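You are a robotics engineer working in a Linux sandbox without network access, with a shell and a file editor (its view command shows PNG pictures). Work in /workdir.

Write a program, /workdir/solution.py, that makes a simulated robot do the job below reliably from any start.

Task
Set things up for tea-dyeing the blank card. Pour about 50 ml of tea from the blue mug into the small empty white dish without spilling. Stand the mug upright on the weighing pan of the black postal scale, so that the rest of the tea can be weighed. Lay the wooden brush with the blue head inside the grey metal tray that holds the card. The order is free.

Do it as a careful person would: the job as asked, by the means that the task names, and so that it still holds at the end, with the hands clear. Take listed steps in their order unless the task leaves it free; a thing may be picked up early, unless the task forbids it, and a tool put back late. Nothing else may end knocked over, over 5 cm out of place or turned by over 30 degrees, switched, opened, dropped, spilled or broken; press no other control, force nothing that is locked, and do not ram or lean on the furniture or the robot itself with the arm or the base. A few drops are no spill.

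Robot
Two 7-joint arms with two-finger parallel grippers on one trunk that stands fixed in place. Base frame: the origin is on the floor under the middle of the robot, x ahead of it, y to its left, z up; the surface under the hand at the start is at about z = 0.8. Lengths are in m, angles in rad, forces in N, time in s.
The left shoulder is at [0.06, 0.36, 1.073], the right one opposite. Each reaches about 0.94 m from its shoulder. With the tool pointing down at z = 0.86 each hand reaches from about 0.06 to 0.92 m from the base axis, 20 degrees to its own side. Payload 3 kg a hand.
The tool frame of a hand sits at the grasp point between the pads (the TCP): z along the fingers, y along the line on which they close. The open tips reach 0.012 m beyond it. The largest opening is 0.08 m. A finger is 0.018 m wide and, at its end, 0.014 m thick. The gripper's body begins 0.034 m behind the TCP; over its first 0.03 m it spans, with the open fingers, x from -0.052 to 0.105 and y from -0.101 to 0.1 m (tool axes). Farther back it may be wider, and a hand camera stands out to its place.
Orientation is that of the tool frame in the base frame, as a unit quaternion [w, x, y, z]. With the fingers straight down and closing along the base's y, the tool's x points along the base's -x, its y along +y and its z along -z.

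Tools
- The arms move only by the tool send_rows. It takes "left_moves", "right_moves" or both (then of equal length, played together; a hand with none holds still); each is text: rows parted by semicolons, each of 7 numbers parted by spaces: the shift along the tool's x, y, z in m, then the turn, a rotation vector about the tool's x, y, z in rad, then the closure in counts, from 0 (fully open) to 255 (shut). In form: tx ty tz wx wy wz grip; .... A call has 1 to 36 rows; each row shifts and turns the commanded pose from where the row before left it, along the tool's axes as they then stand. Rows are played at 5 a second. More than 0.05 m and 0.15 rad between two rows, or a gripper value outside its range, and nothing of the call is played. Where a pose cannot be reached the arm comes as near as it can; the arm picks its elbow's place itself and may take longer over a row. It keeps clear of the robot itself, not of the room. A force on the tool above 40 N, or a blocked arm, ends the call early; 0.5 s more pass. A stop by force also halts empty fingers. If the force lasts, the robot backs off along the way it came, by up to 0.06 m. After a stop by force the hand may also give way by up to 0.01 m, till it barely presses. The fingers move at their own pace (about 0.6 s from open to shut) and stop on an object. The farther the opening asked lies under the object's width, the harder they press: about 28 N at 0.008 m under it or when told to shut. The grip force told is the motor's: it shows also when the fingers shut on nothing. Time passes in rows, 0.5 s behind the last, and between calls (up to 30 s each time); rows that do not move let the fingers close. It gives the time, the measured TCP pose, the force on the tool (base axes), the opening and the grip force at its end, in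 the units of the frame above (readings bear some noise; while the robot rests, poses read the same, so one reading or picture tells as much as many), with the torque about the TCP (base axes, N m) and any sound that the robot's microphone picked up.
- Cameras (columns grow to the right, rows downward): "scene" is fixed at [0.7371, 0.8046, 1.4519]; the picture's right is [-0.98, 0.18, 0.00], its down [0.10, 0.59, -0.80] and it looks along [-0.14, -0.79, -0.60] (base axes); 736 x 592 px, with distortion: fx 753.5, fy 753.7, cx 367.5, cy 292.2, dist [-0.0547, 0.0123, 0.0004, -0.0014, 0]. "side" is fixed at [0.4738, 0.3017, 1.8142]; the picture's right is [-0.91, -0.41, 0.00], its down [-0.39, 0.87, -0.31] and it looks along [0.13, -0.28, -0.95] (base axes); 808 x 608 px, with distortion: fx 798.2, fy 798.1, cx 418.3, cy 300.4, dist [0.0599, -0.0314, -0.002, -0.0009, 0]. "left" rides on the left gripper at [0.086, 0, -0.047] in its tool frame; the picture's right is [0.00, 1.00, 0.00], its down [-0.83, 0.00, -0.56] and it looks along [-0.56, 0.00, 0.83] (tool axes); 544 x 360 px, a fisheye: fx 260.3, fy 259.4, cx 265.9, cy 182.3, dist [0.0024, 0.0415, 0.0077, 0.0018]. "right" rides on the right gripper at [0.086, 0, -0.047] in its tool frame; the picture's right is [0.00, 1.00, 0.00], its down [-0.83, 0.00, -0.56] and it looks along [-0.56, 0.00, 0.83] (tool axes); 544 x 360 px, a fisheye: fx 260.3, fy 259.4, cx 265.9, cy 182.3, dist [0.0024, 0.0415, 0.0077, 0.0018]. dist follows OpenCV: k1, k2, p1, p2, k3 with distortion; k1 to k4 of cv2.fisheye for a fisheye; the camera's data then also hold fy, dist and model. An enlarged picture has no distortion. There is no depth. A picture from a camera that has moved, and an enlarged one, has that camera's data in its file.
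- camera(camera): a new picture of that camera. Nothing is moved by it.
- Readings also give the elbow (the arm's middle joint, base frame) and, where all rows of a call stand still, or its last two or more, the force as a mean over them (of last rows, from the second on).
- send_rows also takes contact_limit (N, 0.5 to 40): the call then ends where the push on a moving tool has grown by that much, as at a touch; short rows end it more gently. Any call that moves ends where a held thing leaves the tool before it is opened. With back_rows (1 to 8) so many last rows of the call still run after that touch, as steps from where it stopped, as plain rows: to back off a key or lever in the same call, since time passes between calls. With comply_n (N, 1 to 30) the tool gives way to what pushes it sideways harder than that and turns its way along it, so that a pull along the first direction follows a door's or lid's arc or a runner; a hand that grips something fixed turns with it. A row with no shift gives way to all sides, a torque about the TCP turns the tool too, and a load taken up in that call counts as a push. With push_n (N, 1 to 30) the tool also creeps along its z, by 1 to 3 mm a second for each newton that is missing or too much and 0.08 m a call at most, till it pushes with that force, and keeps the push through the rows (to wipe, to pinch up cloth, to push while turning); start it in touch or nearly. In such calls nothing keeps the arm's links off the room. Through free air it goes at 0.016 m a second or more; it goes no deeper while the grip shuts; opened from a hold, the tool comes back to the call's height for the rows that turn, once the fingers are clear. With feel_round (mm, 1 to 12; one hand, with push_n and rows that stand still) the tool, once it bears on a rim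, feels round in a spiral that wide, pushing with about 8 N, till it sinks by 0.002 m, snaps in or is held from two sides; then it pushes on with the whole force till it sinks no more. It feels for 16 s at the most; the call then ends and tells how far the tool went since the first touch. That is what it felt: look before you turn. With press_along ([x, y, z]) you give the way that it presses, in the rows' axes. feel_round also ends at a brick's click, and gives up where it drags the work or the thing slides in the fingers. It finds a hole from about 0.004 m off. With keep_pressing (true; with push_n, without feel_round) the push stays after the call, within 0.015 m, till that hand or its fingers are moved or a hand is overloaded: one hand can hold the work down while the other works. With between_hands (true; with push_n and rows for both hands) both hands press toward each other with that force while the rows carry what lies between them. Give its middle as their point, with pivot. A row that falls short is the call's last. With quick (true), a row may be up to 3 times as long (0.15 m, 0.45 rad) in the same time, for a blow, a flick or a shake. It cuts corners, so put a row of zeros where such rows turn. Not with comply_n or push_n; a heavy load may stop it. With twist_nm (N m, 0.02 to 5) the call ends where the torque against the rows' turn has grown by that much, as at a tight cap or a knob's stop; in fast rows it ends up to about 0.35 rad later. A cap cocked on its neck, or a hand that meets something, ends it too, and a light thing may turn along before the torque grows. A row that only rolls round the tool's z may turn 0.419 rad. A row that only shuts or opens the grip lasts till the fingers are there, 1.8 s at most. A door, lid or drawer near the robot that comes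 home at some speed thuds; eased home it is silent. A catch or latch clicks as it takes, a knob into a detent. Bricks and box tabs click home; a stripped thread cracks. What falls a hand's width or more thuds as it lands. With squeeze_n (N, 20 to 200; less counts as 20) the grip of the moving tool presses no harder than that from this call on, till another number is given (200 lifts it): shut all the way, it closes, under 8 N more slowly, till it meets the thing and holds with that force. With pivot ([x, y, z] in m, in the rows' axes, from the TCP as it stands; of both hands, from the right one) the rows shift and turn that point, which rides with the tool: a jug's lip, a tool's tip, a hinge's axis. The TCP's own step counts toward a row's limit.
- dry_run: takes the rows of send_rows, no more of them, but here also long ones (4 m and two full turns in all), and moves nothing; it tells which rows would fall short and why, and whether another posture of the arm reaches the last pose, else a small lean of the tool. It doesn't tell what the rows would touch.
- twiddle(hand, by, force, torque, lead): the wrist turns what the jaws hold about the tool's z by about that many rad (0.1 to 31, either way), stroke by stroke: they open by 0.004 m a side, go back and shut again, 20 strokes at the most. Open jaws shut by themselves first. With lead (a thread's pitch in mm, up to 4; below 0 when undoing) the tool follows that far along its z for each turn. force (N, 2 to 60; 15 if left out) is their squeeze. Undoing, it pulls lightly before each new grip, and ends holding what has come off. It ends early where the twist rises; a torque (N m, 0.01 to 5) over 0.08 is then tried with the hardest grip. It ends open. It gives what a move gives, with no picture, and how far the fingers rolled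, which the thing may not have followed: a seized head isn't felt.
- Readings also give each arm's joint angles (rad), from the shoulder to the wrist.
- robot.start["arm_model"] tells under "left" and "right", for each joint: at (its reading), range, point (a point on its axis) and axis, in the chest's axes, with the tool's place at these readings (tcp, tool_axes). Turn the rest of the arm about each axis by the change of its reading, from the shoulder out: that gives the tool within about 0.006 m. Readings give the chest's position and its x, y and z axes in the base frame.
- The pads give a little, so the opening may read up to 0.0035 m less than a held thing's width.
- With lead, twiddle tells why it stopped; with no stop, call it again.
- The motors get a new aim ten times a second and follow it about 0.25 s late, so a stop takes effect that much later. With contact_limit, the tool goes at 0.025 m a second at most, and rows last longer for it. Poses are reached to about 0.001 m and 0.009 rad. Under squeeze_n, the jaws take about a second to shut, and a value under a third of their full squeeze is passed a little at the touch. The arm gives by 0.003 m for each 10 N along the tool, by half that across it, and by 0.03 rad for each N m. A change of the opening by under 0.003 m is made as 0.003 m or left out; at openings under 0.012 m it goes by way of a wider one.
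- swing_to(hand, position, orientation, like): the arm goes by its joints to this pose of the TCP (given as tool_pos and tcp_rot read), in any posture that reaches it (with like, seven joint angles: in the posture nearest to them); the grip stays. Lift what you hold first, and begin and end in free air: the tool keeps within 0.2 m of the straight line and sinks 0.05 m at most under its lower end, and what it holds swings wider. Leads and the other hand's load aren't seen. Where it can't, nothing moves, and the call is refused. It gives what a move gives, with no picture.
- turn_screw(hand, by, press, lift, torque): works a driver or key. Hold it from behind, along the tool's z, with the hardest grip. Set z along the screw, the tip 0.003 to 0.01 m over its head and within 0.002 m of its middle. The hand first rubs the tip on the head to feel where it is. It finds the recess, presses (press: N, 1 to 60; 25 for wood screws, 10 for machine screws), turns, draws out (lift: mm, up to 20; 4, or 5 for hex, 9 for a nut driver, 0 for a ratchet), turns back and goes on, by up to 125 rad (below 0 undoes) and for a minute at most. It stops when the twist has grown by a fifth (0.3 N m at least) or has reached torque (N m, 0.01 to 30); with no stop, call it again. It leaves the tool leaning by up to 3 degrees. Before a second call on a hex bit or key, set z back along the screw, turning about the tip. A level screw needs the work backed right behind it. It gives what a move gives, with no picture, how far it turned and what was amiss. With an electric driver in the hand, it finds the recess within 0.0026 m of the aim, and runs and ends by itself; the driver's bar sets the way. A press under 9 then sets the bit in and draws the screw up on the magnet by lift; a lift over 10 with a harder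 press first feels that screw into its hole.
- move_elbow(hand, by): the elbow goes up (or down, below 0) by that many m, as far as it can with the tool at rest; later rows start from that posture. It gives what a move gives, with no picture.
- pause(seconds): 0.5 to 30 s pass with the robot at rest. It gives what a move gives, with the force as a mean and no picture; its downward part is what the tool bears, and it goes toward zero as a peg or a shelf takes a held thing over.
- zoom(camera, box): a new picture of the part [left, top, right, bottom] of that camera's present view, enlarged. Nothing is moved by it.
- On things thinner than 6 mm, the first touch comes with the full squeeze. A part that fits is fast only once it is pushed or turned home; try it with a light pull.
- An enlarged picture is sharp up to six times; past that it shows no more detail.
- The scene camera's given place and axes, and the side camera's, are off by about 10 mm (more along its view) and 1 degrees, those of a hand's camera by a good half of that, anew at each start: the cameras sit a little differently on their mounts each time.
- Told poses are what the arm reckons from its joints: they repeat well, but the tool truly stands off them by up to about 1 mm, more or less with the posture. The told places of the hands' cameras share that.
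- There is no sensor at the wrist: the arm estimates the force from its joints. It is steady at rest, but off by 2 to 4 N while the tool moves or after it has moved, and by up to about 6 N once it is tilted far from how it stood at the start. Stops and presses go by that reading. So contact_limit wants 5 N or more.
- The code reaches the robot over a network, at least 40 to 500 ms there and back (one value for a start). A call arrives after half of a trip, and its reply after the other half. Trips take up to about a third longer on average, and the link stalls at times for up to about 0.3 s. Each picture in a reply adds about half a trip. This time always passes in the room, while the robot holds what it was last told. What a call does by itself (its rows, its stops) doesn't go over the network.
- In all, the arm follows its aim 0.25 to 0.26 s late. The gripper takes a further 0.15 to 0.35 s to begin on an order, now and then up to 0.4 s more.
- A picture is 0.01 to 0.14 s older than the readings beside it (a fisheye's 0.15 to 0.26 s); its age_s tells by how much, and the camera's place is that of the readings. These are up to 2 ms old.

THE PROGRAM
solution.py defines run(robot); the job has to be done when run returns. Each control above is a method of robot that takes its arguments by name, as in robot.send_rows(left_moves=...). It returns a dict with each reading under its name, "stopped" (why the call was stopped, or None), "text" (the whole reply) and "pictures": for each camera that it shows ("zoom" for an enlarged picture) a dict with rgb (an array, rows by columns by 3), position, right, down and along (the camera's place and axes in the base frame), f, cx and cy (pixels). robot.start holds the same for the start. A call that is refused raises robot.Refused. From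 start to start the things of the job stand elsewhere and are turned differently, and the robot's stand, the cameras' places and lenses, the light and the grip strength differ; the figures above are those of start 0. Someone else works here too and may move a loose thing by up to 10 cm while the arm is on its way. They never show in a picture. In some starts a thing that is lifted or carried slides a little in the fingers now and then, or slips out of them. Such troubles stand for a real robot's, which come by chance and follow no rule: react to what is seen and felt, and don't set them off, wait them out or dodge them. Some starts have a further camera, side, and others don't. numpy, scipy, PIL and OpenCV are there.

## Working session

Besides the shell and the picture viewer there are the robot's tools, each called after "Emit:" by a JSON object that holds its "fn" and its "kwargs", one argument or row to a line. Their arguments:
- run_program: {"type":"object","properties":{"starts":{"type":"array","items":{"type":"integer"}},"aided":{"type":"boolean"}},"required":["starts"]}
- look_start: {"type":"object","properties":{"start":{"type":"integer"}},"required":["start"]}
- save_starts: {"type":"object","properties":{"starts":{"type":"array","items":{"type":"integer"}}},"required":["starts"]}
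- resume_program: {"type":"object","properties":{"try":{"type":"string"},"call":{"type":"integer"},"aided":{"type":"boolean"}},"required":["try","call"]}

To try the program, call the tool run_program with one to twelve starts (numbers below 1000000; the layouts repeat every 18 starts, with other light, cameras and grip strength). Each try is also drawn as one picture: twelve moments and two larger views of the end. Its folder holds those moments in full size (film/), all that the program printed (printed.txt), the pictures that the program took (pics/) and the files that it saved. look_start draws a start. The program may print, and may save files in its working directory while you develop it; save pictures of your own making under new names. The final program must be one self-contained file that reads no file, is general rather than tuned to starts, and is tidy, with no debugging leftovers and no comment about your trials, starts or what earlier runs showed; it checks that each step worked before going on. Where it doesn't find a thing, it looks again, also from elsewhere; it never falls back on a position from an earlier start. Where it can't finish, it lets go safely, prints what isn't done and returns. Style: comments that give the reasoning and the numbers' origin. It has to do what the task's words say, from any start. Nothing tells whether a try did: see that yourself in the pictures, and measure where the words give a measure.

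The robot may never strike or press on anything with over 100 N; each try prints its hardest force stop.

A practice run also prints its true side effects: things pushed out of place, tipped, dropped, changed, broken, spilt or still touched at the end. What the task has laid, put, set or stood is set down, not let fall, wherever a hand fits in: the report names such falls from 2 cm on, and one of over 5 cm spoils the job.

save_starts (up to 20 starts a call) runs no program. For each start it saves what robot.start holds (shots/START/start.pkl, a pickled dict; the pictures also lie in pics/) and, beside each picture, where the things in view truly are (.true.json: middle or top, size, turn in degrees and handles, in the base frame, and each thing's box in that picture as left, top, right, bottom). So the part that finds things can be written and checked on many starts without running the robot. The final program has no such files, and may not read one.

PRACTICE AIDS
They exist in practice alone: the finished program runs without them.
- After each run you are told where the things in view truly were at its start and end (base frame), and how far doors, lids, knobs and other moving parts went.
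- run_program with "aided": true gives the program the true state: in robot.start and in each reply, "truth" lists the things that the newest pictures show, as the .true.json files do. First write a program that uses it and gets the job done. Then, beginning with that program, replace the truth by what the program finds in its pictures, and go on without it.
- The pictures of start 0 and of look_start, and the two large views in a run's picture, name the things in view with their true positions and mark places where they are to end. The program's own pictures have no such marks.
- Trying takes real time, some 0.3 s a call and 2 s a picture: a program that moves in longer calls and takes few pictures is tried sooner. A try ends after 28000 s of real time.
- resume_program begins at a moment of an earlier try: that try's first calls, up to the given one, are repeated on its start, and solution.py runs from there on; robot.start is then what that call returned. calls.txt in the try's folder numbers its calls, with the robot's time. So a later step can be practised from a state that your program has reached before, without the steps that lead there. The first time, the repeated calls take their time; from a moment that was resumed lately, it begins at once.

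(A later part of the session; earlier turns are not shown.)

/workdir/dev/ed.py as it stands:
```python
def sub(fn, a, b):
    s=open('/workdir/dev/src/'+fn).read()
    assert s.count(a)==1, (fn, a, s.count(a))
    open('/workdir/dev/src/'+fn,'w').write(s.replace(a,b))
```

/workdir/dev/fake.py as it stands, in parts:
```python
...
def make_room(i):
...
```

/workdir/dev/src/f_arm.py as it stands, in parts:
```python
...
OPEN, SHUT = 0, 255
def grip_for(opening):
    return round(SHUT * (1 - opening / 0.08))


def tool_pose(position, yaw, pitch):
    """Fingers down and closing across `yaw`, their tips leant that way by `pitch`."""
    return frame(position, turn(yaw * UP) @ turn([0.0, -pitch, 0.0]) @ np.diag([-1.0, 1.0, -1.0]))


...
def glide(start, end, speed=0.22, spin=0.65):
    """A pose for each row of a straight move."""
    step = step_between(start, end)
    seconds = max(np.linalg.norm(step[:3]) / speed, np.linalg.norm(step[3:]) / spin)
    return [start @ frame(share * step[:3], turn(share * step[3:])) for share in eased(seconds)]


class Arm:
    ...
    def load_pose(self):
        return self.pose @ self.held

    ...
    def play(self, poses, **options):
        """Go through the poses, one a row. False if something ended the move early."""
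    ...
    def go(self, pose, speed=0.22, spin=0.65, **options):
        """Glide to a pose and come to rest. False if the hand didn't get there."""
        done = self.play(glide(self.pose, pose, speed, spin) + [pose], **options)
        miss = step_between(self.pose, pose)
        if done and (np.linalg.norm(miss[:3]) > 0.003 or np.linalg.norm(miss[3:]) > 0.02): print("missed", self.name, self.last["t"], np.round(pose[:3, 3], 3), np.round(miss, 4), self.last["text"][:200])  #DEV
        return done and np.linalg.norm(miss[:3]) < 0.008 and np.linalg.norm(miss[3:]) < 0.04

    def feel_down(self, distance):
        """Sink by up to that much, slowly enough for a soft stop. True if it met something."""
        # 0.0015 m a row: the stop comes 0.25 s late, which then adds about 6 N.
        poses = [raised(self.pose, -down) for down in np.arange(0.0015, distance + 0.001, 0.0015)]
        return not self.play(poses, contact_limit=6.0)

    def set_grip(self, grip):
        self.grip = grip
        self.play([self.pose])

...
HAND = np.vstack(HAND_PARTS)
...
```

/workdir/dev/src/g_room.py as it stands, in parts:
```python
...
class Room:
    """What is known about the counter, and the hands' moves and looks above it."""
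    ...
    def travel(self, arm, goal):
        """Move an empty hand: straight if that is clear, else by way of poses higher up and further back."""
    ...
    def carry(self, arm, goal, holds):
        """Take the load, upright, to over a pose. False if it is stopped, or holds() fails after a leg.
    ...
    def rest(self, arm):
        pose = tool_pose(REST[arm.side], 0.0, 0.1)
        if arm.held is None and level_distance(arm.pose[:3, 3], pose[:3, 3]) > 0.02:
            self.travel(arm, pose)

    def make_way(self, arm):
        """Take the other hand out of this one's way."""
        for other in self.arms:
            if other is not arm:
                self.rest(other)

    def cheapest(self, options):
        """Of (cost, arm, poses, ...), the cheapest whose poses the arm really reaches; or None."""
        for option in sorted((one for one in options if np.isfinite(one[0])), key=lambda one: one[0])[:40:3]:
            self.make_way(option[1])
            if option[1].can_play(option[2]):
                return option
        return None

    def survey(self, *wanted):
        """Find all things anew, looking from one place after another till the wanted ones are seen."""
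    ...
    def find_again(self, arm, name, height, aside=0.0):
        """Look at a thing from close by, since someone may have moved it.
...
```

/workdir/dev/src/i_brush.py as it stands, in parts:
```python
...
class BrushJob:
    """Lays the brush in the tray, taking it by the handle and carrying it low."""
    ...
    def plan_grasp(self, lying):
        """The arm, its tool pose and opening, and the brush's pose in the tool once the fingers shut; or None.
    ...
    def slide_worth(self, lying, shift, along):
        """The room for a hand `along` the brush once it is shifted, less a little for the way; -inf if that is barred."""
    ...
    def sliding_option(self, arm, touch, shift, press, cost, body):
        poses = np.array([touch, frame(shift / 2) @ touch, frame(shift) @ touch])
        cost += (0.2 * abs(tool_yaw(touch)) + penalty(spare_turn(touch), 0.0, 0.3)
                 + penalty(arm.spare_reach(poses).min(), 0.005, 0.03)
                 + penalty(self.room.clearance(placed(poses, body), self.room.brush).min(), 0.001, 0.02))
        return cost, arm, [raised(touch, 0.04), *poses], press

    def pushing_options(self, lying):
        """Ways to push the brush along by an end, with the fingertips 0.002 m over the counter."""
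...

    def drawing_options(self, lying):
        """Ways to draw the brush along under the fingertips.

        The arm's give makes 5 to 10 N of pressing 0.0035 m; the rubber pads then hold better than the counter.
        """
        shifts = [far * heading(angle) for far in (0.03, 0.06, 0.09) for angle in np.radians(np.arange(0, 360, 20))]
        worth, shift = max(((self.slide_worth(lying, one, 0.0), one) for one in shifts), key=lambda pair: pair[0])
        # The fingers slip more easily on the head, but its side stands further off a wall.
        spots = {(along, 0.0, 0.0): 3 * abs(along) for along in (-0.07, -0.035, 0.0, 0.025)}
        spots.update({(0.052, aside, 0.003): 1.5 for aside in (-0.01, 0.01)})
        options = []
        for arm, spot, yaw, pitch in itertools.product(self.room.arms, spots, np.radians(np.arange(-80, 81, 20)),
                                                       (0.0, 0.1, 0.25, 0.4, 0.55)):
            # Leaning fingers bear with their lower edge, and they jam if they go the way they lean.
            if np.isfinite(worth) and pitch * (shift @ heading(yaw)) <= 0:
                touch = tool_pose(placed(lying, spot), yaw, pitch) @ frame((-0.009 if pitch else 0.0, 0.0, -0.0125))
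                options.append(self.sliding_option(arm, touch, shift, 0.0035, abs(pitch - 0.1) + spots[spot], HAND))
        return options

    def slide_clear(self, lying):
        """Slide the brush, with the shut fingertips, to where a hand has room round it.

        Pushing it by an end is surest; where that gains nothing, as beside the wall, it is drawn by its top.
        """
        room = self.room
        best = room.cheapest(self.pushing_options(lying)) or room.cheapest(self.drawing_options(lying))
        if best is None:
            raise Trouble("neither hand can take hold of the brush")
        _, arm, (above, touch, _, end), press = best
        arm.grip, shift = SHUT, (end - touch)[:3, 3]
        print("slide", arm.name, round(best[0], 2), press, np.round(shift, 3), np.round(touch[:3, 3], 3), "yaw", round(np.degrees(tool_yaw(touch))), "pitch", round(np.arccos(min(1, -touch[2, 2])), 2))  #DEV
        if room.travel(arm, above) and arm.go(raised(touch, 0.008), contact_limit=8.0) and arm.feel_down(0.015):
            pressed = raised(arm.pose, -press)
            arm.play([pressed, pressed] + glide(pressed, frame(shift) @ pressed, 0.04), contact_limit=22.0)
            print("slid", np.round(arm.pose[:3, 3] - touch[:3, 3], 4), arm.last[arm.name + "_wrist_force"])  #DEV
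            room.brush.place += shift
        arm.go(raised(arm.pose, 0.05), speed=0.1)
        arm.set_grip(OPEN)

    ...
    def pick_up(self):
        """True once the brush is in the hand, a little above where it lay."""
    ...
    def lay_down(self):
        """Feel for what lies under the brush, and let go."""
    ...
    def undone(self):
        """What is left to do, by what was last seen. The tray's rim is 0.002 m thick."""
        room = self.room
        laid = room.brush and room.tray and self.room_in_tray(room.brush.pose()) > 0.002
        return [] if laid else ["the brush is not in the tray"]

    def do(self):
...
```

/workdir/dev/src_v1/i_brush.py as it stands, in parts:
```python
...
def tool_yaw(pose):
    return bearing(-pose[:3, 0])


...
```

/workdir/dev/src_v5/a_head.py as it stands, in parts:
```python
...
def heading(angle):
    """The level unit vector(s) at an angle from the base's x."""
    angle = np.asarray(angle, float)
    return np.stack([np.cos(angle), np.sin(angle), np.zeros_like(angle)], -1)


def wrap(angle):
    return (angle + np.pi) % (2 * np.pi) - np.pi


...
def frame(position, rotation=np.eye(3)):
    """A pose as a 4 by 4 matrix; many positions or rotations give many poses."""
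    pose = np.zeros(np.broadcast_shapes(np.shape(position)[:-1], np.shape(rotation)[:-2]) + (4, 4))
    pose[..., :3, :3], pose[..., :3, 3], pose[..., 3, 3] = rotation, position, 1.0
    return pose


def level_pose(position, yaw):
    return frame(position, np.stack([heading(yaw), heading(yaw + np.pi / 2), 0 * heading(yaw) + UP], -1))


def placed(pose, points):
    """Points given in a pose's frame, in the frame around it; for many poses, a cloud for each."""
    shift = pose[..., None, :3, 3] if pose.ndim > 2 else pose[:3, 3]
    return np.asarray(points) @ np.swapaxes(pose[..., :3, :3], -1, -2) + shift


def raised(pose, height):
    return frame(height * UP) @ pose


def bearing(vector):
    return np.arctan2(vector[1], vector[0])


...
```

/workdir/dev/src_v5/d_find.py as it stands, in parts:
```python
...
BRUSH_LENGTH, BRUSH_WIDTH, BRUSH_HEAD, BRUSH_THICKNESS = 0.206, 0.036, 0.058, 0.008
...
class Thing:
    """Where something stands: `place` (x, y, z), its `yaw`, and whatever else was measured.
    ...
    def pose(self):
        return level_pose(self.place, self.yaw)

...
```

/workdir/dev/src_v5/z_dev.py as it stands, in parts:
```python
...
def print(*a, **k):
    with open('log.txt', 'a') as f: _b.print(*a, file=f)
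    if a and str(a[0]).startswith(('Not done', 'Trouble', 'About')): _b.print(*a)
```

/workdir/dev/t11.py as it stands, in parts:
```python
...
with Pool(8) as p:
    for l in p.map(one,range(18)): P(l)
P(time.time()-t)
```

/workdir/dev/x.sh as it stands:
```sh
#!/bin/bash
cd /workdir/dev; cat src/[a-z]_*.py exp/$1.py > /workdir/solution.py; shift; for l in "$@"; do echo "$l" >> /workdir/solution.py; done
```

```bash
cd /workdir/dev; python3 - <<'E'
from ed import sub
sub('i_brush.py','for along in (-0.07, -0.035, 0.0, 0.025)}','for along in (-0.09, -0.065, -0.035, 0.0, 0.025)}')
E
./build.sh "DEVOPT.update(record=True,display=True)"; sed -i 's/p.map(one,range(18))/p.map(one,[int(a) for a in sys.argv[1:]] or range(18))/' t11.py; python3 t11.py 1 12; nproc;  ./x.sh droprim "DEVOPT.update(display=True)"
```

```text
1932 /workdir/solution.py
 1 wall-x 0.110 yaw  -97: 0/0/48/2 [P13,119 p0.0 y-6] 0/0/41/-7 [d-85,31 p0.4 y-0] 0/0/48/2 X(24) 0/0/41/-1 0/0/41/-1 [d-28,10 p0.1 y-0] 0/0/48/2 0/0/41/-1 X(26) 0/0/44/0 [d-85,31 p0.4 y-0] 0/0/48/2 0/0/37/-4 0/0/34/-1
12 wall-x 0.134 yaw  -94: 0/0/41/-1 0/0/41/-1 20/3/56/2 0/0/41/-1 20/3/49/-1 [d-46,39 p0.1 y-0] 0/0/48/2 0/0/41/-1 [d-85,31 p0.4 y-0] 20/3/52/0 [d-85,31 p0.5 y-0] 20/3/56/2 [d-46,39 p0.1 y-0] 0/0/48/2 0/0/48/2 [d-85,31 p0.5 y-0] [d-23,19 p0.1 y-0] 0/0/48/2 [d28,-10 p0.0 y-0] 0/0/39/0
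20.184585571289062
2
```

Emit:
{"fn": "run_program", "kwargs": {
  "starts": [4]
}}

```text
start 4: the program ran to its end; ended at 366 s after 213 calls; force stops 0; side effects: none; picture: runs/040_start4/film.png
truly, at the start (base frame, m): mug middle [0.81, -0.167, 0.847], turned 153.0 degrees; dye dish middle [0.53, 0.045, 0.815], turned -90.0 degrees; postal scale pan top [0.578, 0.185, 0.818], turned -90.0 degrees; paste brush middle [0.71, -0.215, 0.806], turned -90.0 degrees; dyeing tray top [0.56, -0.135, 0.802], turned -90.0 degrees; spray bottle trigger middle [0.78, -0.354, 0.98], turned to -0.0 degrees (shut 0.0, open 20.0); postal scale middle [0.56, 0.185, 0.809], turned -90.0 degrees; sponge middle [0.54, -0.35, 0.816]; postal scale tare button middle [0.474, 0.13, 0.819], slid to -0.0 (shut 0.0, open 0.002); spray bottle middle [0.78, -0.385, 0.912], turned -90.0 degrees; wax pellet middle [0.579, 0.401, 0.805], turned -39.0 degrees; wax pellet middle [0.601, 0.404, 0.805], turned 29.0 degrees; dyeing tray middle [0.56, -0.135, 0.807], turned -90.0 degrees; blank dyeing card middle [0.56, -0.135, 0.802], turned -87.0 degrees; wax pellet middle [0.619, 0.406, 0.805], turned 97.0 degrees; paste tin middle [0.79, 0.265, 0.811], turned -90.0 degrees
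truly, at the end (base frame, m): mug middle [0.559, 0.176, 0.865], turned -155.0 degrees; dye dish middle [0.53, 0.045, 0.815], turned -90.0 degrees; postal scale pan top [0.578, 0.185, 0.818], turned -90.0 degrees; paste brush middle [0.553, -0.134, 0.808], turned -64.0 degrees; dyeing tray top [0.558, -0.134, 0.802], turned -90.0 degrees; bee seal die middle [0.5, 0.51, 0.844], turned -90.0 degrees; sponge middle [0.54, -0.35, 0.816]; wax pellet middle [0.581, 0.423, 0.805], turned -56.0 degrees; wax pellet middle [0.583, 0.442, 0.805], turned -73.0 degrees; wax pellet middle [0.584, 0.457, 0.805], turned -90.0 degrees; wax pellet middle [0.579, 0.401, 0.805], turned -39.0 degrees; stone tile middle [0.51, 0.62, 0.804], turned -90.0 degrees; wax pellet middle [0.597, 0.454, 0.805], turned -22.0 degrees; wax pellet middle [0.597, 0.439, 0.805], turned -5.0 degrees; wax pellet middle [0.599, 0.424, 0.805], turned 12.0 degrees; wax pellet tray middle [0.6, 0.43, 0.806], turned -90.0 degrees
truly, parts that move: spray bottle trigger turns from 0 (shut) to 20 (open) degrees: -0 at the start, -0 to -0 on the way, -0 at the end; postal scale tare button slides from 0 (shut) to 2 (open) mm: -0 at the start, -0 to -0 on the way, -0 at the end; right supply cupboard door turns from 0 (shut) to 108 (open) degrees: 0 at the start, 0 to 0 on the way, 0 at the end
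```

```bash
cd /workdir/dev; cat > bl.sh <<'E'
#!/bin/bash
# bl.sh RUN : the brush's part of the logs
F='s/array//;s/the force on the tool changed by as much as was asked; the commanded pose now lies on the row.s line, as far along as t//'
for d in /workdir/runs/$1*; do echo == $d; sed -n '/again brush/,$p' $d/log.txt | grep -v "^leg\|hangs\|^wall\|^again tray\|^left_\|^there\|^detour\|^shows blue" | sed "$F" | cut -c1-${3:-140} | head -${2:-60}; done
E
chmod +x bl.sh; ./bl.sh 040 80
```

```text
== /workdir/runs/040_start4
again brush (([ 0.7092, -0.2139,  0.808 ]), -90, 1.9)
grasp right 0.72 [ 0.709 -0.199  0.812] yaw -90 pitch 0.0 0.042 along -0.015
shows wood 24 1.0
stopped right 111.0 stopped in row 9 (right hand):  [ 0.7098 -0.1985  0.8125] [-0.2, -0.4, 0.5]
touch [0.0001 0.0002 0.0011] 0.006 [-0.2, -0.3, -0.2]
shut 0.0162
  lies [1.  0.5 0. ] -0.5 0.19
DROP 0.02
lay [ 0.6657 -0.1781  0.8492] 0.0 [1.0, 0.8, 0.4]
laid [ 0.6657 -0.1934  0.808 ] -85 -0.0602
again brush (([ 0.6693, -0.1942,  0.808 ]), -84, 1.85)
space [ 0.6706 -0.1939  0.808 ] -82 ends [0. 0.]
slide right 0.1 0.0035 [0.03 0.   0.  ] [ 0.671 -0.194  0.82 ] yaw 0 pitch 0.0
stopped right 153.8 stopped in row 7 (right hand):  [ 0.6702 -0.1936  0.8222] [-0.6, -0.1, 0.4]
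stopped right 155.6 stopped in row 5 (right hand):  [ 0.6716 -0.1933  0.8223] [-2.1, 0.0, 1.7]
slid [0.001  0.0006 0.0018] [-2.1, 0.0, 1.7]
laid [ 0.6678 -0.1933  0.808 ] -84 -0.0635
again brush (([ 0.6718, -0.193 ,  0.808 ]), -82, 1.87)
space [ 0.6746 -0.1931  0.808 ] -80 ends [0. 0.]
grasp right 1.93 [ 0.679 -0.218  0.812] yaw -80 pitch 0.0 0.03 along 0.025
shows wood 18 1.0
stopped right 179.7 stopped in row 3 (right hand):  [ 0.6798 -0.2175  0.8263] [0.8, -0.6, 1.7]
touch [0.0008 0.0002 0.0138] 0.006 [0.8, -0.6, 1.7]
stopped right 184.7 stopped in row 4 (right hand):  [ 0.6829 -0.2175  0.8214] [0.5, -0.5, 1.8]
touch [0.0038 0.0002 0.0091] 0.006 [0.7, -0.3, 0.7]
stopped right 189.2 stopped in row 2 (right hand):  [ 0.6781 -0.2188  0.8264] [0.6, -0.1, 1.7]
touch [-0.0009 -0.0011  0.0139] 0.006 [0.6, -0.1, 1.7]
laid [ 0.6688 -0.1938  0.808 ] -84 -0.0649
again brush (([ 0.6722, -0.193 ,  0.808 ]), -82, 1.89)
space [ 0.6744 -0.193   0.808 ] -80 ends [0. 0.]
grasp right 1.97 [ 0.679 -0.218  0.812] yaw -80 pitch 0.0 0.03 along 0.025
shows wood 18 1.0
stopped right 216.7 stopped in row 3 (right hand):  [ 0.6795 -0.2174  0.8264] [1.1, 0.1, 0.3]
touch [0.0007 0.0002 0.0139] 0.006 [1.1, 0.1, 0.3]
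stopped right 221.7 stopped in row 4 (right hand):  [ 0.6826 -0.2169  0.8215] [-0.2, -0.4, 1.1]
touch [0.0038 0.0007 0.0092] 0.006 [0.3, -0.3, 0.2]
stopped right 226.2 stopped in row 2 (right hand):  [ 0.6776 -0.218   0.8263] [0.2, -0.5, 2.6]
touch [-0.0012 -0.0004  0.0138] 0.006 [0.2, -0.5, 2.6]
laid [ 0.6691 -0.1935  0.808 ] -83 -0.0655
again brush (([ 0.6725, -0.1934,  0.808 ]), -82, 1.87)
space [ 0.6748 -0.1931  0.808 ] -80 ends [0. 0.]
slide right 0.1 0.0035 [0.03 0.   0.  ] [ 0.675 -0.193  0.82 ] yaw 0 pitch 0.0
stopped right 252.6 stopped in row 6 (right hand):  [ 0.6751 -0.1937  0.8223] [-0.4, -0.5, 1.6]
stopped right 254.9 stopped in row 6 (right hand):  [ 0.6879 -0.1937  0.8222] [0.4, -1.3, 0.6]
slid [ 0.0131 -0.0006  0.0017] [0.4, -1.3, 0.6]
laid [ 0.6726 -0.1929  0.808 ] -84 -0.0669
again brush (([ 0.6767, -0.1934,  0.808 ]), -85, 1.88)
grasp right 1.67 [ 0.677 -0.198  0.812] yaw -85 pitch 0.0 0.027 along 0.005
shows wood 20 1.0
stopped right 276.8 stopped in row 3 (right hand):  [ 0.6781 -0.1995  0.8264] [0.8, -0.5, 1.8]
touch [ 0.0009 -0.0011  0.0139] 0.006 [0.8, -0.5, 1.8]
stopped right 281.8 stopped in row 4 (right hand):  [ 0.6814 -0.1985  0.8191] [0.0, 0.5, -0.9]
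touch [0.0046 0.     0.008 ] 0.006 [-0.2, 0.6, -0.8]
stopped right 286.2 stopped in row 2 (right hand):  [ 0.6762 -0.1992  0.8264] [1.5, 0.4, 1.6]
touch [-0.001  -0.0008  0.0139] 0.006 [1.5, 0.4, 1.6]
laid [ 0.6734 -0.1925  0.808 ] -84 -0.0685
again brush (([ 0.6774, -0.1935,  0.808 ]), -84, 1.89)
grasp right 1.56 [ 0.678 -0.198  0.812] yaw -84 pitch 0.0 0.027 along 0.005
shows wood 20 1.0
stopped right 315.1 stopped in row 9 (right hand):  [ 0.6778 -0.1984  0.8124] [0.1, -0.2, -1.0]
touch [0.     0.0001 0.0011] 0.006 [0.1, -0.2, -0.9]
shut 0.0199
  lies [2.  0.5 0. ] -1.0 0.23
stopped right 335.1 stopped in row 23 (right hand): the force on the tool changed by as much as was asked; the commanded pose now lies on th
lay [ 0.5557 -0.1388  0.8162] 0.0199 [0.4, -0.8, 1.5]
laid [ 0.5522 -0.1338  0.808 ] -64 0.0208
```

```bash
cd /workdir/dev; cat > exp/drag2.py <<'E'
def run(robot):
    np.set_printoptions(suppress=True, linewidth=200, legacy="1.25")
    room = Room(robot)
    room.survey("brush", "tray")
    arm = room.arms[1]
    room.make_way(arm)
    room.find_again(arm, "brush", 0.19)
    for ang, press, speed in ((90, .0035, .04), (-90, .0035, .04), (60, .0035, .04), (180, .0035, .04), (-60, .0035, .04), (120, .0035, .04), (0, .001, .04), (180, .0035, .04), (0, .002, .012), (180, .0035, .04), (-45, .0015, .04)):
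        b = room.brush; before = b.place.copy(); yaw0 = b.yaw
        shift = 0.03 * heading(bearing(b.place - arm.shoulder) + np.radians(ang))
        touch = tool_pose(placed(b.pose(), (0.0, 0, 0)), 0.0, 0.0) @ frame((0.0, 0.0, -0.0125))
        arm.grip = SHUT
        room.travel(arm, raised(touch, 0.04)); arm.go(raised(touch, 0.008), contact_limit=8.0); arm.feel_down(0.015)
        p0 = arm.pose[:3, 3].copy()
        pressed = raised(arm.pose, -press)
        ok = arm.play([pressed] * 2 + glide(pressed, frame(shift) @ pressed, speed), contact_limit=22.0)
        f = arm.last["right_wrist_force"]; p1 = arm.pose[:3, 3].copy()
        arm.go(raised(arm.pose, 0.05), speed=0.1); arm.set_grip(OPEN)
        room.find_again(arm, "brush", 0.19)
        print("DRAG", ang, press, speed, ok, np.round(shift, 3), "tool", np.round(p1 - p0, 4), "brush", np.round(room.brush.place - before, 4), round(np.degrees(room.brush.yaw - yaw0)), f)
E
./x.sh drag2 "DEVOPT.update()"
```

```text
(no output)
```

Emit:
{"fn": "run_program", "kwargs": {
  "starts": [9,12]
}}

```text
start 9: the program ran to its end; ended at 171 s after 111 calls; force stops 2, the hardest at 40 N; side effects: none; picture: runs/041_start9/film.png
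truly, at the start (base frame, m): mug middle [0.799, 0.152, 0.847], turned 73.0 degrees; dye dish middle [0.58, 0.144, 0.815], turned -90.0 degrees; postal scale pan top [0.628, 0.284, 0.818], turned -90.0 degrees; paste brush middle [0.769, -0.072, 0.806], turned 78.0 degrees; dyeing tray top [0.621, -0.175, 0.802], turned 88.0 degrees; spray bottle trigger middle [0.83, -0.255, 0.98], turned to -0.0 degrees (shut 0.0, open 20.0); dyeing tray middle [0.621, -0.175, 0.807], turned 88.0 degrees; blank dyeing card middle [0.621, -0.175, 0.802], turned 91.0 degrees; postal scale tare button middle [0.524, 0.229, 0.819], slid to -0.0 (shut 0.0, open 0.002); spray bottle middle [0.83, -0.286, 0.912], turned -90.0 degrees; postal scale middle [0.61, 0.284, 0.809], turned -90.0 degrees; sponge middle [0.59, -0.35, 0.816]; bee seal die middle [0.55, 0.51, 0.844], turned -90.0 degrees; wax pellet middle [0.629, 0.401, 0.805], turned -39.0 degrees; wax pellet middle [0.651, 0.404, 0.805], turned 29.0 degrees; wax pellet middle [0.631, 0.423, 0.805], turned -56.0 degrees
truly, at the end (base frame, m): mug middle [0.799, 0.152, 0.847], turned 73.0 degrees; dye dish middle [0.58, 0.144, 0.815], turned -90.0 degrees; postal scale pan top [0.628, 0.284, 0.818], turned -90.0 degrees; paste brush middle [0.753, -0.059, 0.806], turned 76.0 degrees; dyeing tray top [0.621, -0.175, 0.802], turned 88.0 degrees; dyeing tray middle [0.621, -0.175, 0.807], turned 88.0 degrees; blank dyeing card middle [0.621, -0.175, 0.802], turned 91.0 degrees; spray bottle trigger middle [0.83, -0.255, 0.98], turned to -0.0 degrees (shut 0.0, open 20.0); spray bottle middle [0.83, -0.286, 0.912], turned -90.0 degrees; bee seal die middle [0.55, 0.51, 0.844], turned -90.0 degrees; sponge middle [0.59, -0.35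, 0.816]; postal scale tare button middle [0.524, 0.229, 0.819], slid to -0.0 (shut 0.0, open 0.002); postal scale middle [0.61, 0.284, 0.809], turned -90.0 degrees; right supply cupboard door middle [0.487, -0.148, 0.64], turned to 0.0 degrees (shut 0.0, open 108.0); stone tile middle [0.56, 0.62, 0.804], turned -90.0 degrees; wax pellet middle [0.631, 0.423, 0.805], turned -56.0 degrees
truly, parts that move: spray bottle trigger turns from 0 (shut) to 20 (open) degrees: -0 at the start, -0 to -0 on the way, -0 at the end; postal scale tare button slides from 0 (shut) to 2 (open) mm: -0 at the start, -0 to -0 on the way, -0 at the end; right supply cupboard door turns from 0 (shut) to 108 (open) degrees: 0 at the start, 0 to 0 on the way, 0 at the end

start 12: the program ran to its end; ended at 197 s after 113 calls; force stops 1, the hardest at 70 N; side effects: none; picture: runs/041_start12/film.png
truly, at the start (base frame, m): mug middle [0.725, 0.124, 0.847], turned -92.0 degrees; dye dish middle [0.53, 0.116, 0.815], turned -90.0 degrees; postal scale pan top [0.578, 0.256, 0.818], turned -90.0 degrees; paste brush middle [0.746, -0.088, 0.806], turned -94.0 degrees; dyeing tray top [0.566, -0.136, 0.802], turned 72.0 degrees; spray bottle trigger middle [0.78, -0.284, 0.98], turned to -0.0 degrees (shut 0.0, open 20.0); spray bottle middle [0.78, -0.315, 0.912], turned -90.0 degrees; postal scale middle [0.56, 0.256, 0.809], turned -90.0 degrees; wax pellet middle [0.619, 0.406, 0.805], turned 97.0 degrees; wax pellet middle [0.601, 0.404, 0.805], turned 29.0 degrees; wax pellet middle [0.579, 0.401, 0.805], turned -39.0 degrees; wax pellet middle [0.621, 0.422, 0.805], turned 80.0 degrees; wax pellet middle [0.599, 0.424, 0.805], turned 12.0 degrees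; wax pellet middle [0.581, 0.423, 0.805], turned -56.0 degrees; wax pellet middle [0.622, 0.436, 0.805], turned 63.0 degrees; wax pellet tray middle [0.6, 0.43, 0.806], turned -90.0 degrees
truly, at the end (base frame, m): mug middle [0.725, 0.124, 0.847], turned -92.0 degrees; dye dish middle [0.53, 0.116, 0.815], turned -90.0 degrees; postal scale pan top [0.578, 0.256, 0.818], turned -90.0 degrees; paste brush middle [0.806, -0.167, 0.806], turned -101.0 degrees; dyeing tray top [0.566, -0.136, 0.802], turned 72.0 degrees; spray bottle trigger middle [0.78, -0.284, 0.98], turned to -0.0 degrees (shut 0.0, open 20.0); spray bottle middle [0.78, -0.315, 0.912], turned -90.0 degrees; dyeing tray middle [0.566, -0.136, 0.807], turned 72.0 degrees; blank dyeing card middle [0.566, -0.136, 0.802], turned 75.0 degrees; bee seal die middle [0.5, 0.51, 0.844], turned -90.0 degrees; sponge middle [0.54, -0.35, 0.816]; wax pellet middle [0.581, 0.423, 0.805], turned -56.0 degrees; wax pellet middle [0.583, 0.442, 0.805], turned -73.0 degrees; wax pellet middle [0.584, 0.457, 0.805], turned -90.0 degrees; wax pellet middle [0.579, 0.401, 0.805], turned -39.0 degrees; stone tile middle [0.51, 0.62, 0.804], turned -90.0 degrees
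truly, parts that move: spray bottle trigger turns from 0 (shut) to 20 (open) degrees: -0 at the start, -0 to -0 on the way, -0 at the end; postal scale tare button slides from 0 (shut) to 2 (open) mm: -0 at the start, -0 to -0 on the way, -0 at the end; right supply cupboard door turns from 0 (shut) to 108 (open) degrees: 0 at the start, 0 to 0 on the way, 0 at the end
```

```bash
cd /workdir/runs; grep -h DRAG 041*/log.txt
```

```text
DRAG 90 0.0035 0.04 True [-0.011  0.028  0.   ] tool [-0.0096  0.0256 -0.0011] brush [ 0.0733 -0.0647  0.    ] -3 [0.4, -6.0, 3.8]
DRAG -90 0.0035 0.04 True [ 0.008 -0.029  0.   ] tool [ 0.008  -0.026   0.0001] brush [ 0.009  -0.0257  0.    ] 0 [-0.4, 5.4, 5.8]
DRAG 60 0.0035 0.04 True [0.009 0.029 0.   ] tool [0.0084 0.0269 0.0001] brush [0.0053 0.0198 0.    ] 0 [-3.5, -4.9, 8.6]
DRAG 180 0.0035 0.04 True [-0.029 -0.008  0.   ] tool [-0.027  -0.0067  0.0001] brush [-0.0207 -0.0073  0.    ] -1 [4.3, 2.3, 6.9]
DRAG -60 0.0035 0.04 True [ 0.021 -0.021  0.   ] tool [ 0.0217 -0.0202  0.    ] brush [ 0.0175 -0.0144  0.    ] -9 [-4.6, 3.0, 7.3]
DRAG 120 0.0035 0.04 True [-0.021  0.022  0.   ] tool [-0.0188  0.0195 -0.0001] brush [-0.0145  0.015   0.    ] 5 [3.1, -3.4, 6.6]
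DRAG 0 0.001 0.04 False [0.029 0.008 0.   ] tool [0.0256 0.0062 0.0013] brush [0.0053 0.0071 0.    ] -2 [-1.0, 0.9, -1.3]
DRAG 180 0.0035 0.04 True [-0.029 -0.008  0.   ] tool [-0.027  -0.0067 -0.0002] brush [-0.0226 -0.0061  0.    ] 5 [3.2, 1.4, 6.0]
DRAG 0 0.002 0.012 True [0.029 0.008 0.   ] tool [ 0.0289  0.0081 -0.0003] brush [0.02   0.0068 0.    ] 0 [-3.6, -0.2, 5.8]
DRAG 180 0.0035 0.04 True [-0.029 -0.008  0.   ] tool [-0.027  -0.0072  0.0001] brush [-0.0217 -0.0068  0.    ] 1 [2.7, 3.0, 4.2]
DRAG -45 0.0015 0.04 True [ 0.026 -0.015  0.   ] tool [ 0.0248 -0.015  -0.0011] brush [ 0.0094 -0.003   0.    ] -2 [-2.5, 1.9, 3.0]
DRAG 90 0.0035 0.04 True [-0.011  0.028  0.   ] tool [-0.0092  0.0264  0.    ] brush [-0.0091  0.0234  0.    ] 0 [0.2, -3.1, 4.2]
DRAG -90 0.0035 0.04 True [ 0.012 -0.027  0.   ] tool [ 0.0117 -0.0253 -0.0001] brush [ 0.0096 -0.0207  0.    ] 0 [-1.9, 5.9, 5.7]
DRAG 60 0.0035 0.04 False [0.004 0.03  0.   ] tool [0.0033 0.0164 0.    ] brush [0.0034 0.015  0.    ] 0 [-1.2, 0.8, 0.0]
DRAG 180 0.0035 0.04 True [-0.028 -0.012  0.   ] tool [-0.0258 -0.0106 -0.0005] brush [-0.0162 -0.0062  0.    ] -4 [3.1, 3.1, 5.1]
DRAG -60 0.0035 0.04 True [ 0.024 -0.018  0.   ] tool [ 0.0247 -0.018  -0.0004] brush [ 0.0187 -0.0143  0.    ] 7 [-3.0, 0.0, 4.5]
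DRAG 120 0.0035 0.04 True [-0.024  0.019  0.   ] tool [-0.0214  0.0172 -0.0002] brush [-0.0195  0.0163  0.    ] -7 [3.8, -1.5, 5.3]
DRAG 0 0.001 0.04 True [0.028 0.012 0.   ] tool [ 0.027   0.0119 -0.0003] brush [0.007  0.0036 0.    ] 0 [-1.7, 0.8, 1.4]
DRAG 180 0.0035 0.04 True [-0.028 -0.012  0.   ] tool [-0.0269 -0.0114 -0.0002] brush [-0.0162 -0.0065  0.    ] 0 [1.8, 2.6, 3.5]
DRAG 0 0.002 0.012 True [0.028 0.012 0.   ] tool [ 0.0271  0.0121 -0.0002] brush [0.0187 0.009  0.    ] 0 [-3.1, -2.7, 4.2]
DRAG 180 0.0035 0.04 True [-0.027 -0.012  0.   ] tool [-0.0256 -0.0113 -0.0001] brush [-0.0154 -0.0068  0.    ] 1 [2.6, 1.0, 3.8]
DRAG -45 0.0015 0.04 False [ 0.028 -0.011  0.   ] tool [ 0.0102 -0.0038  0.0001] brush [ 0.0032 -0.0002  0.    ] 1 [-1.9, 0.8, -1.3]
```

```bash
cd /workdir/runs; for d in 041*; do grep "DRAG\|^stopped" $d/log.txt | sed 's/the force on the tool changed by as much as was asked; the commanded pose now lies on the row.s line, as far along as t//' | cut -c1-135 | grep -B0 -A1 "passed\|limit"; done
```

```text
stopped right 122.4 stopped in row 8 (right hand): the force on the tool passed its limit at 70 N (the readings are from after the stop
DRAG 0 0.001 0.04 False [0.029 0.008 0.   ] tool [0.0256 0.0062 0.0013] brush [0.0053 0.0071 0.    ] -2 [-1.0, 0.9, -1.3]
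stopped right 54.2 stopped in row 7 (right hand): the force on the tool passed its limit at 40 N (the readings are from after the stop)
DRAG 60 0.0035 0.04 False [0.004 0.03  0.   ] tool [0.0033 0.0164 0.    ] brush [0.0034 0.015  0.    ] 0 [-1.2, 0.8, 0.0]
--
stopped right 166.1 stopped in row 6 (right hand): the force on the tool passed its limit at 40 N (the readings are from after the stop
DRAG -45 0.0015 0.04 False [ 0.028 -0.011  0.   ] tool [ 0.0102 -0.0038  0.0001] brush [ 0.0032 -0.0002  0.    ] 1 [-1.9, 0.8, -1.3]
```

```bash
cd /workdir/dev
python3 - <<'E'
from ed import sub
s=open('src/i_brush.py').read()
a=s.index('    def drawing_options(self'); b=s.index('    def slide_clear(self')
new='''    def drawing_options(self, lying):
        """Ways to draw the brush along under the fingertips.

        The arm's give makes 5 to 10 N of pressing 0.0035 m; the rubber pads then hold better than the
        counter. They would jam if they went away from the shoulder or the way they lean.
        """
        shifts = [far * heading(angle) for far in (0.03, 0.06, 0.09) for angle in np.radians(np.arange(0, 360, 20))]
        worths = np.array([self.slide_worth(lying, shift, 0.0) for shift in shifts])
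        # The fingers slip more easily on the head, but its side stands further off a wall.
        spots = {(along, 0.0, 0.0): 3 * abs(along) for along in (-0.09, -0.065, -0.035, 0.0, 0.025)}
        spots.update({(0.052, aside, 0.003): 1.5 for aside in (-0.01, 0.01)})
        options = []
        for arm in self.room.arms:
            inward = np.where(shifts @ (lying[:3, 3] - arm.shoulder) <= 0, worths, -np.inf)
            shift, worth = shifts[inward.argmax()], inward.max()
            for spot, yaw, pitch in itertools.product(spots, np.radians(np.arange(-80, 81, 20)), (0, 0.1, 0.25, 0.4, 0.55)):
                if pitch * (shift @ heading(yaw)) <= 0:
                    # Leaning fingers bear with their lower edge, which is 0.009 m off the middle.
                    touch = tool_pose(placed(lying, spot), yaw, pitch) @ frame((-0.009 if pitch else 0.0, 0.0, -0.0125))
                    cost = abs(pitch - 0.1) + spots[spot] - 100 * worth
                    options.append(self.sliding_option(arm, touch, shift, 0.0035, cost, HAND))
        return options

'''
open('src/i_brush.py','w').write(s[:a]+new+s[b:])
sub('i_brush.py','glide(pressed, frame(shift) @ pressed, 0.04)','glide(pressed, frame(shift) @ pressed, 0.025)')
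E
./build.sh "DEVOPT.update(record=True,display=True)"; python3 t11.py 0 4 11 12
cat > t25.py <<'E'
from fake import *
import time
room,T=make_room(4)
for a in room.arms: a.pose=tool_pose((0.6,0.2*a.side,1.05),0,0)
for x,y,yaw in ((.668,-.147,-92),(.668,-.135,-90),(.670,-.194,-82),(.664,-.195,-96),(.668,-.10,90),(.56,-.275,0),(.45,-.135,-90)):
    room.brush=Thing((x,y,0.808),np.radians(yaw),(BRUSH_LENGTH,BRUSH_WIDTH)); job=BrushJob(room); out=[]
    for n in range(4):
        t=time.process_time(); r=job.plan_grasp(room.brush.pose()); out.append('%.1fs'%(time.process_time()-t))
        if r is not None: out.append('grasp %.0f %.0f'%(r[2]*1000,np.linalg.inv(r[3])[0,3]*100)); break
        L=room.brush.pose(); best=room.cheapest(job.pushing_options(L)) or room.cheapest(job.drawing_options(L))
        if best is None: out.append('X'); break
        _,arm,(ab,touch,_,end),press=best; shift=(end-touch)[:3,3]
        out.append('[%s %s%.0f,%.0f p%.1f y%.0f]'%(arm.name[0],'d' if press>0 else 'P',*(shift[:2]*1000),np.arccos(min(1,-touch[2,2])),np.degrees(tool_yaw(touch))))
        room.brush=Thing(room.brush.place+shift*(0.7 if press>0 else 0.9),room.brush.yaw,room.brush.size)
    P(x,y,yaw,*out)
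E
python3 t25.py
```

```text
1936 /workdir/solution.py
 0 wall-x 0.070 yaw   66: [d-56,-21 p0.1 y-20] 0/0/40/-4 0/0/40/-4 0/0/36/0 0/1/41/-7 0/0/41/-1 20/3/48/-7 [d-30,0 p0.3 y-20] 0/0/41/-1 0/1/40/-3 0/0/38/-1 [d-56,21 p0.3 y20] 0/2/41/-7 0/1/41/-7 0/2/41/-1 0/0/37/-1
 4 wall-x 0.170 yaw  -90: 0/0/41/-1 [d-23,19 p0.1 y-0] 0/0/41/-1 0/0/41/-1 0/0/41/-1 0/0/41/-1 0/0/41/-1 [d-46,39 p0.1 y-0] 0/0/41/-1 0/0/41/-1 0/2/36/0 [d45,78 p0.1 y-40] 0/0/41/-1 0/2/46/2 0/0/48/2 0/0/48/2
11 wall-x 0.065 yaw  117: [d-46,39 p0.3 y-0] 10/2/51/2 0/3/36/2 0/3/44/0 0/3/39/2 10/3/51/2 [d5,-30 p0.1 y40] [d-16,89 p0.1 y-0] 0/3/44/2 10/3/51/2 10/3/51/2 [d-30,52 p0.3 y-0] 0/3/41/2 0/1/30/-1 [d-60,0 p0.4 y20] 10/4/51/2 0/3/33/0 0/3/48/2
12 wall-x 0.134 yaw  -94: 0/0/41/-1 0/0/41/-1 20/3/56/2 0/0/41/-1 20/3/49/-1 [d-46,39 p0.1 y-0] 0/0/48/2 0/0/41/-1 [d-85,31 p0.4 y-0] 20/3/52/0 [d-85,31 p0.5 y-0] 20/3/56/2 [d-46,39 p0.1 y-0] 0/0/48/2 0/0/48/2 [d-85,31 p0.5 y-0] [d-23,19 p0.1 y-0] 0/0/48/2 [d10,-59 p0.1 y20] 0/0/38/0
27.769336223602295
0.668 -0.147 -92 0.2s [r P4,120 p0.0 y-2] 0.8s grasp 35 -4
0.668 -0.135 -90 0.2s [r P0,120 p0.0 y-0] 0.9s grasp 41 -4
0.67 -0.194 -82 0.2s [l d45,78 p0.0 y-0] 1.0s grasp 41 -2
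0.664 -0.195 -96 0.2s [l d45,78 p0.3 y-40] 1.0s grasp 39 -2
0.668 -0.1 90 0.3s [l d45,78 p0.0 y-0] 1.2s grasp 42 -2
0.56 -0.275 0 0.2s X
0.45 -0.135 -90 0.3s X
```

```bash
cd /workdir/dev; cat > exp/flush.py <<'E'
def run(robot):
    np.set_printoptions(suppress=True, linewidth=200, legacy="1.25")
    room = Room(robot)
    room.survey("brush", "tray")
    job = BrushJob(room)
    for _ in range(4):
        if job.pick_up(): break
    arm = job.arm
    tray = room.tray
    ly = bearing(arm.load_pose()[:3, 0])
    yaw = min((tray.yaw + k * np.pi for k in (-1, 0, 1, 2)), key=lambda y: abs(wrap(y - ly)))
    side = heading(tray.yaw + np.pi / 2); side *= np.sign(side[0])
    goal = level_pose(tray.place + side * (0.09 + 0.0125), yaw)
    room.carry(arm, goal, job.holding)
    arm.go(raised(arm.pose, 0.8295 - arm.pose[2, 3]), speed=0.05)
    arm.set_grip(grip_for(0.035)); arm.set_grip(SHUT)
    job.lay_down()
    print("DROP")
    try: job.do()
    except Trouble as t: print("Trouble:", t)
    print("Not done:", job.undone())
    room.rest(room.arms[0]); room.rest(room.arms[1])
E
./x.sh flush "DEVOPT.update()"
```

```text
(no output)
```

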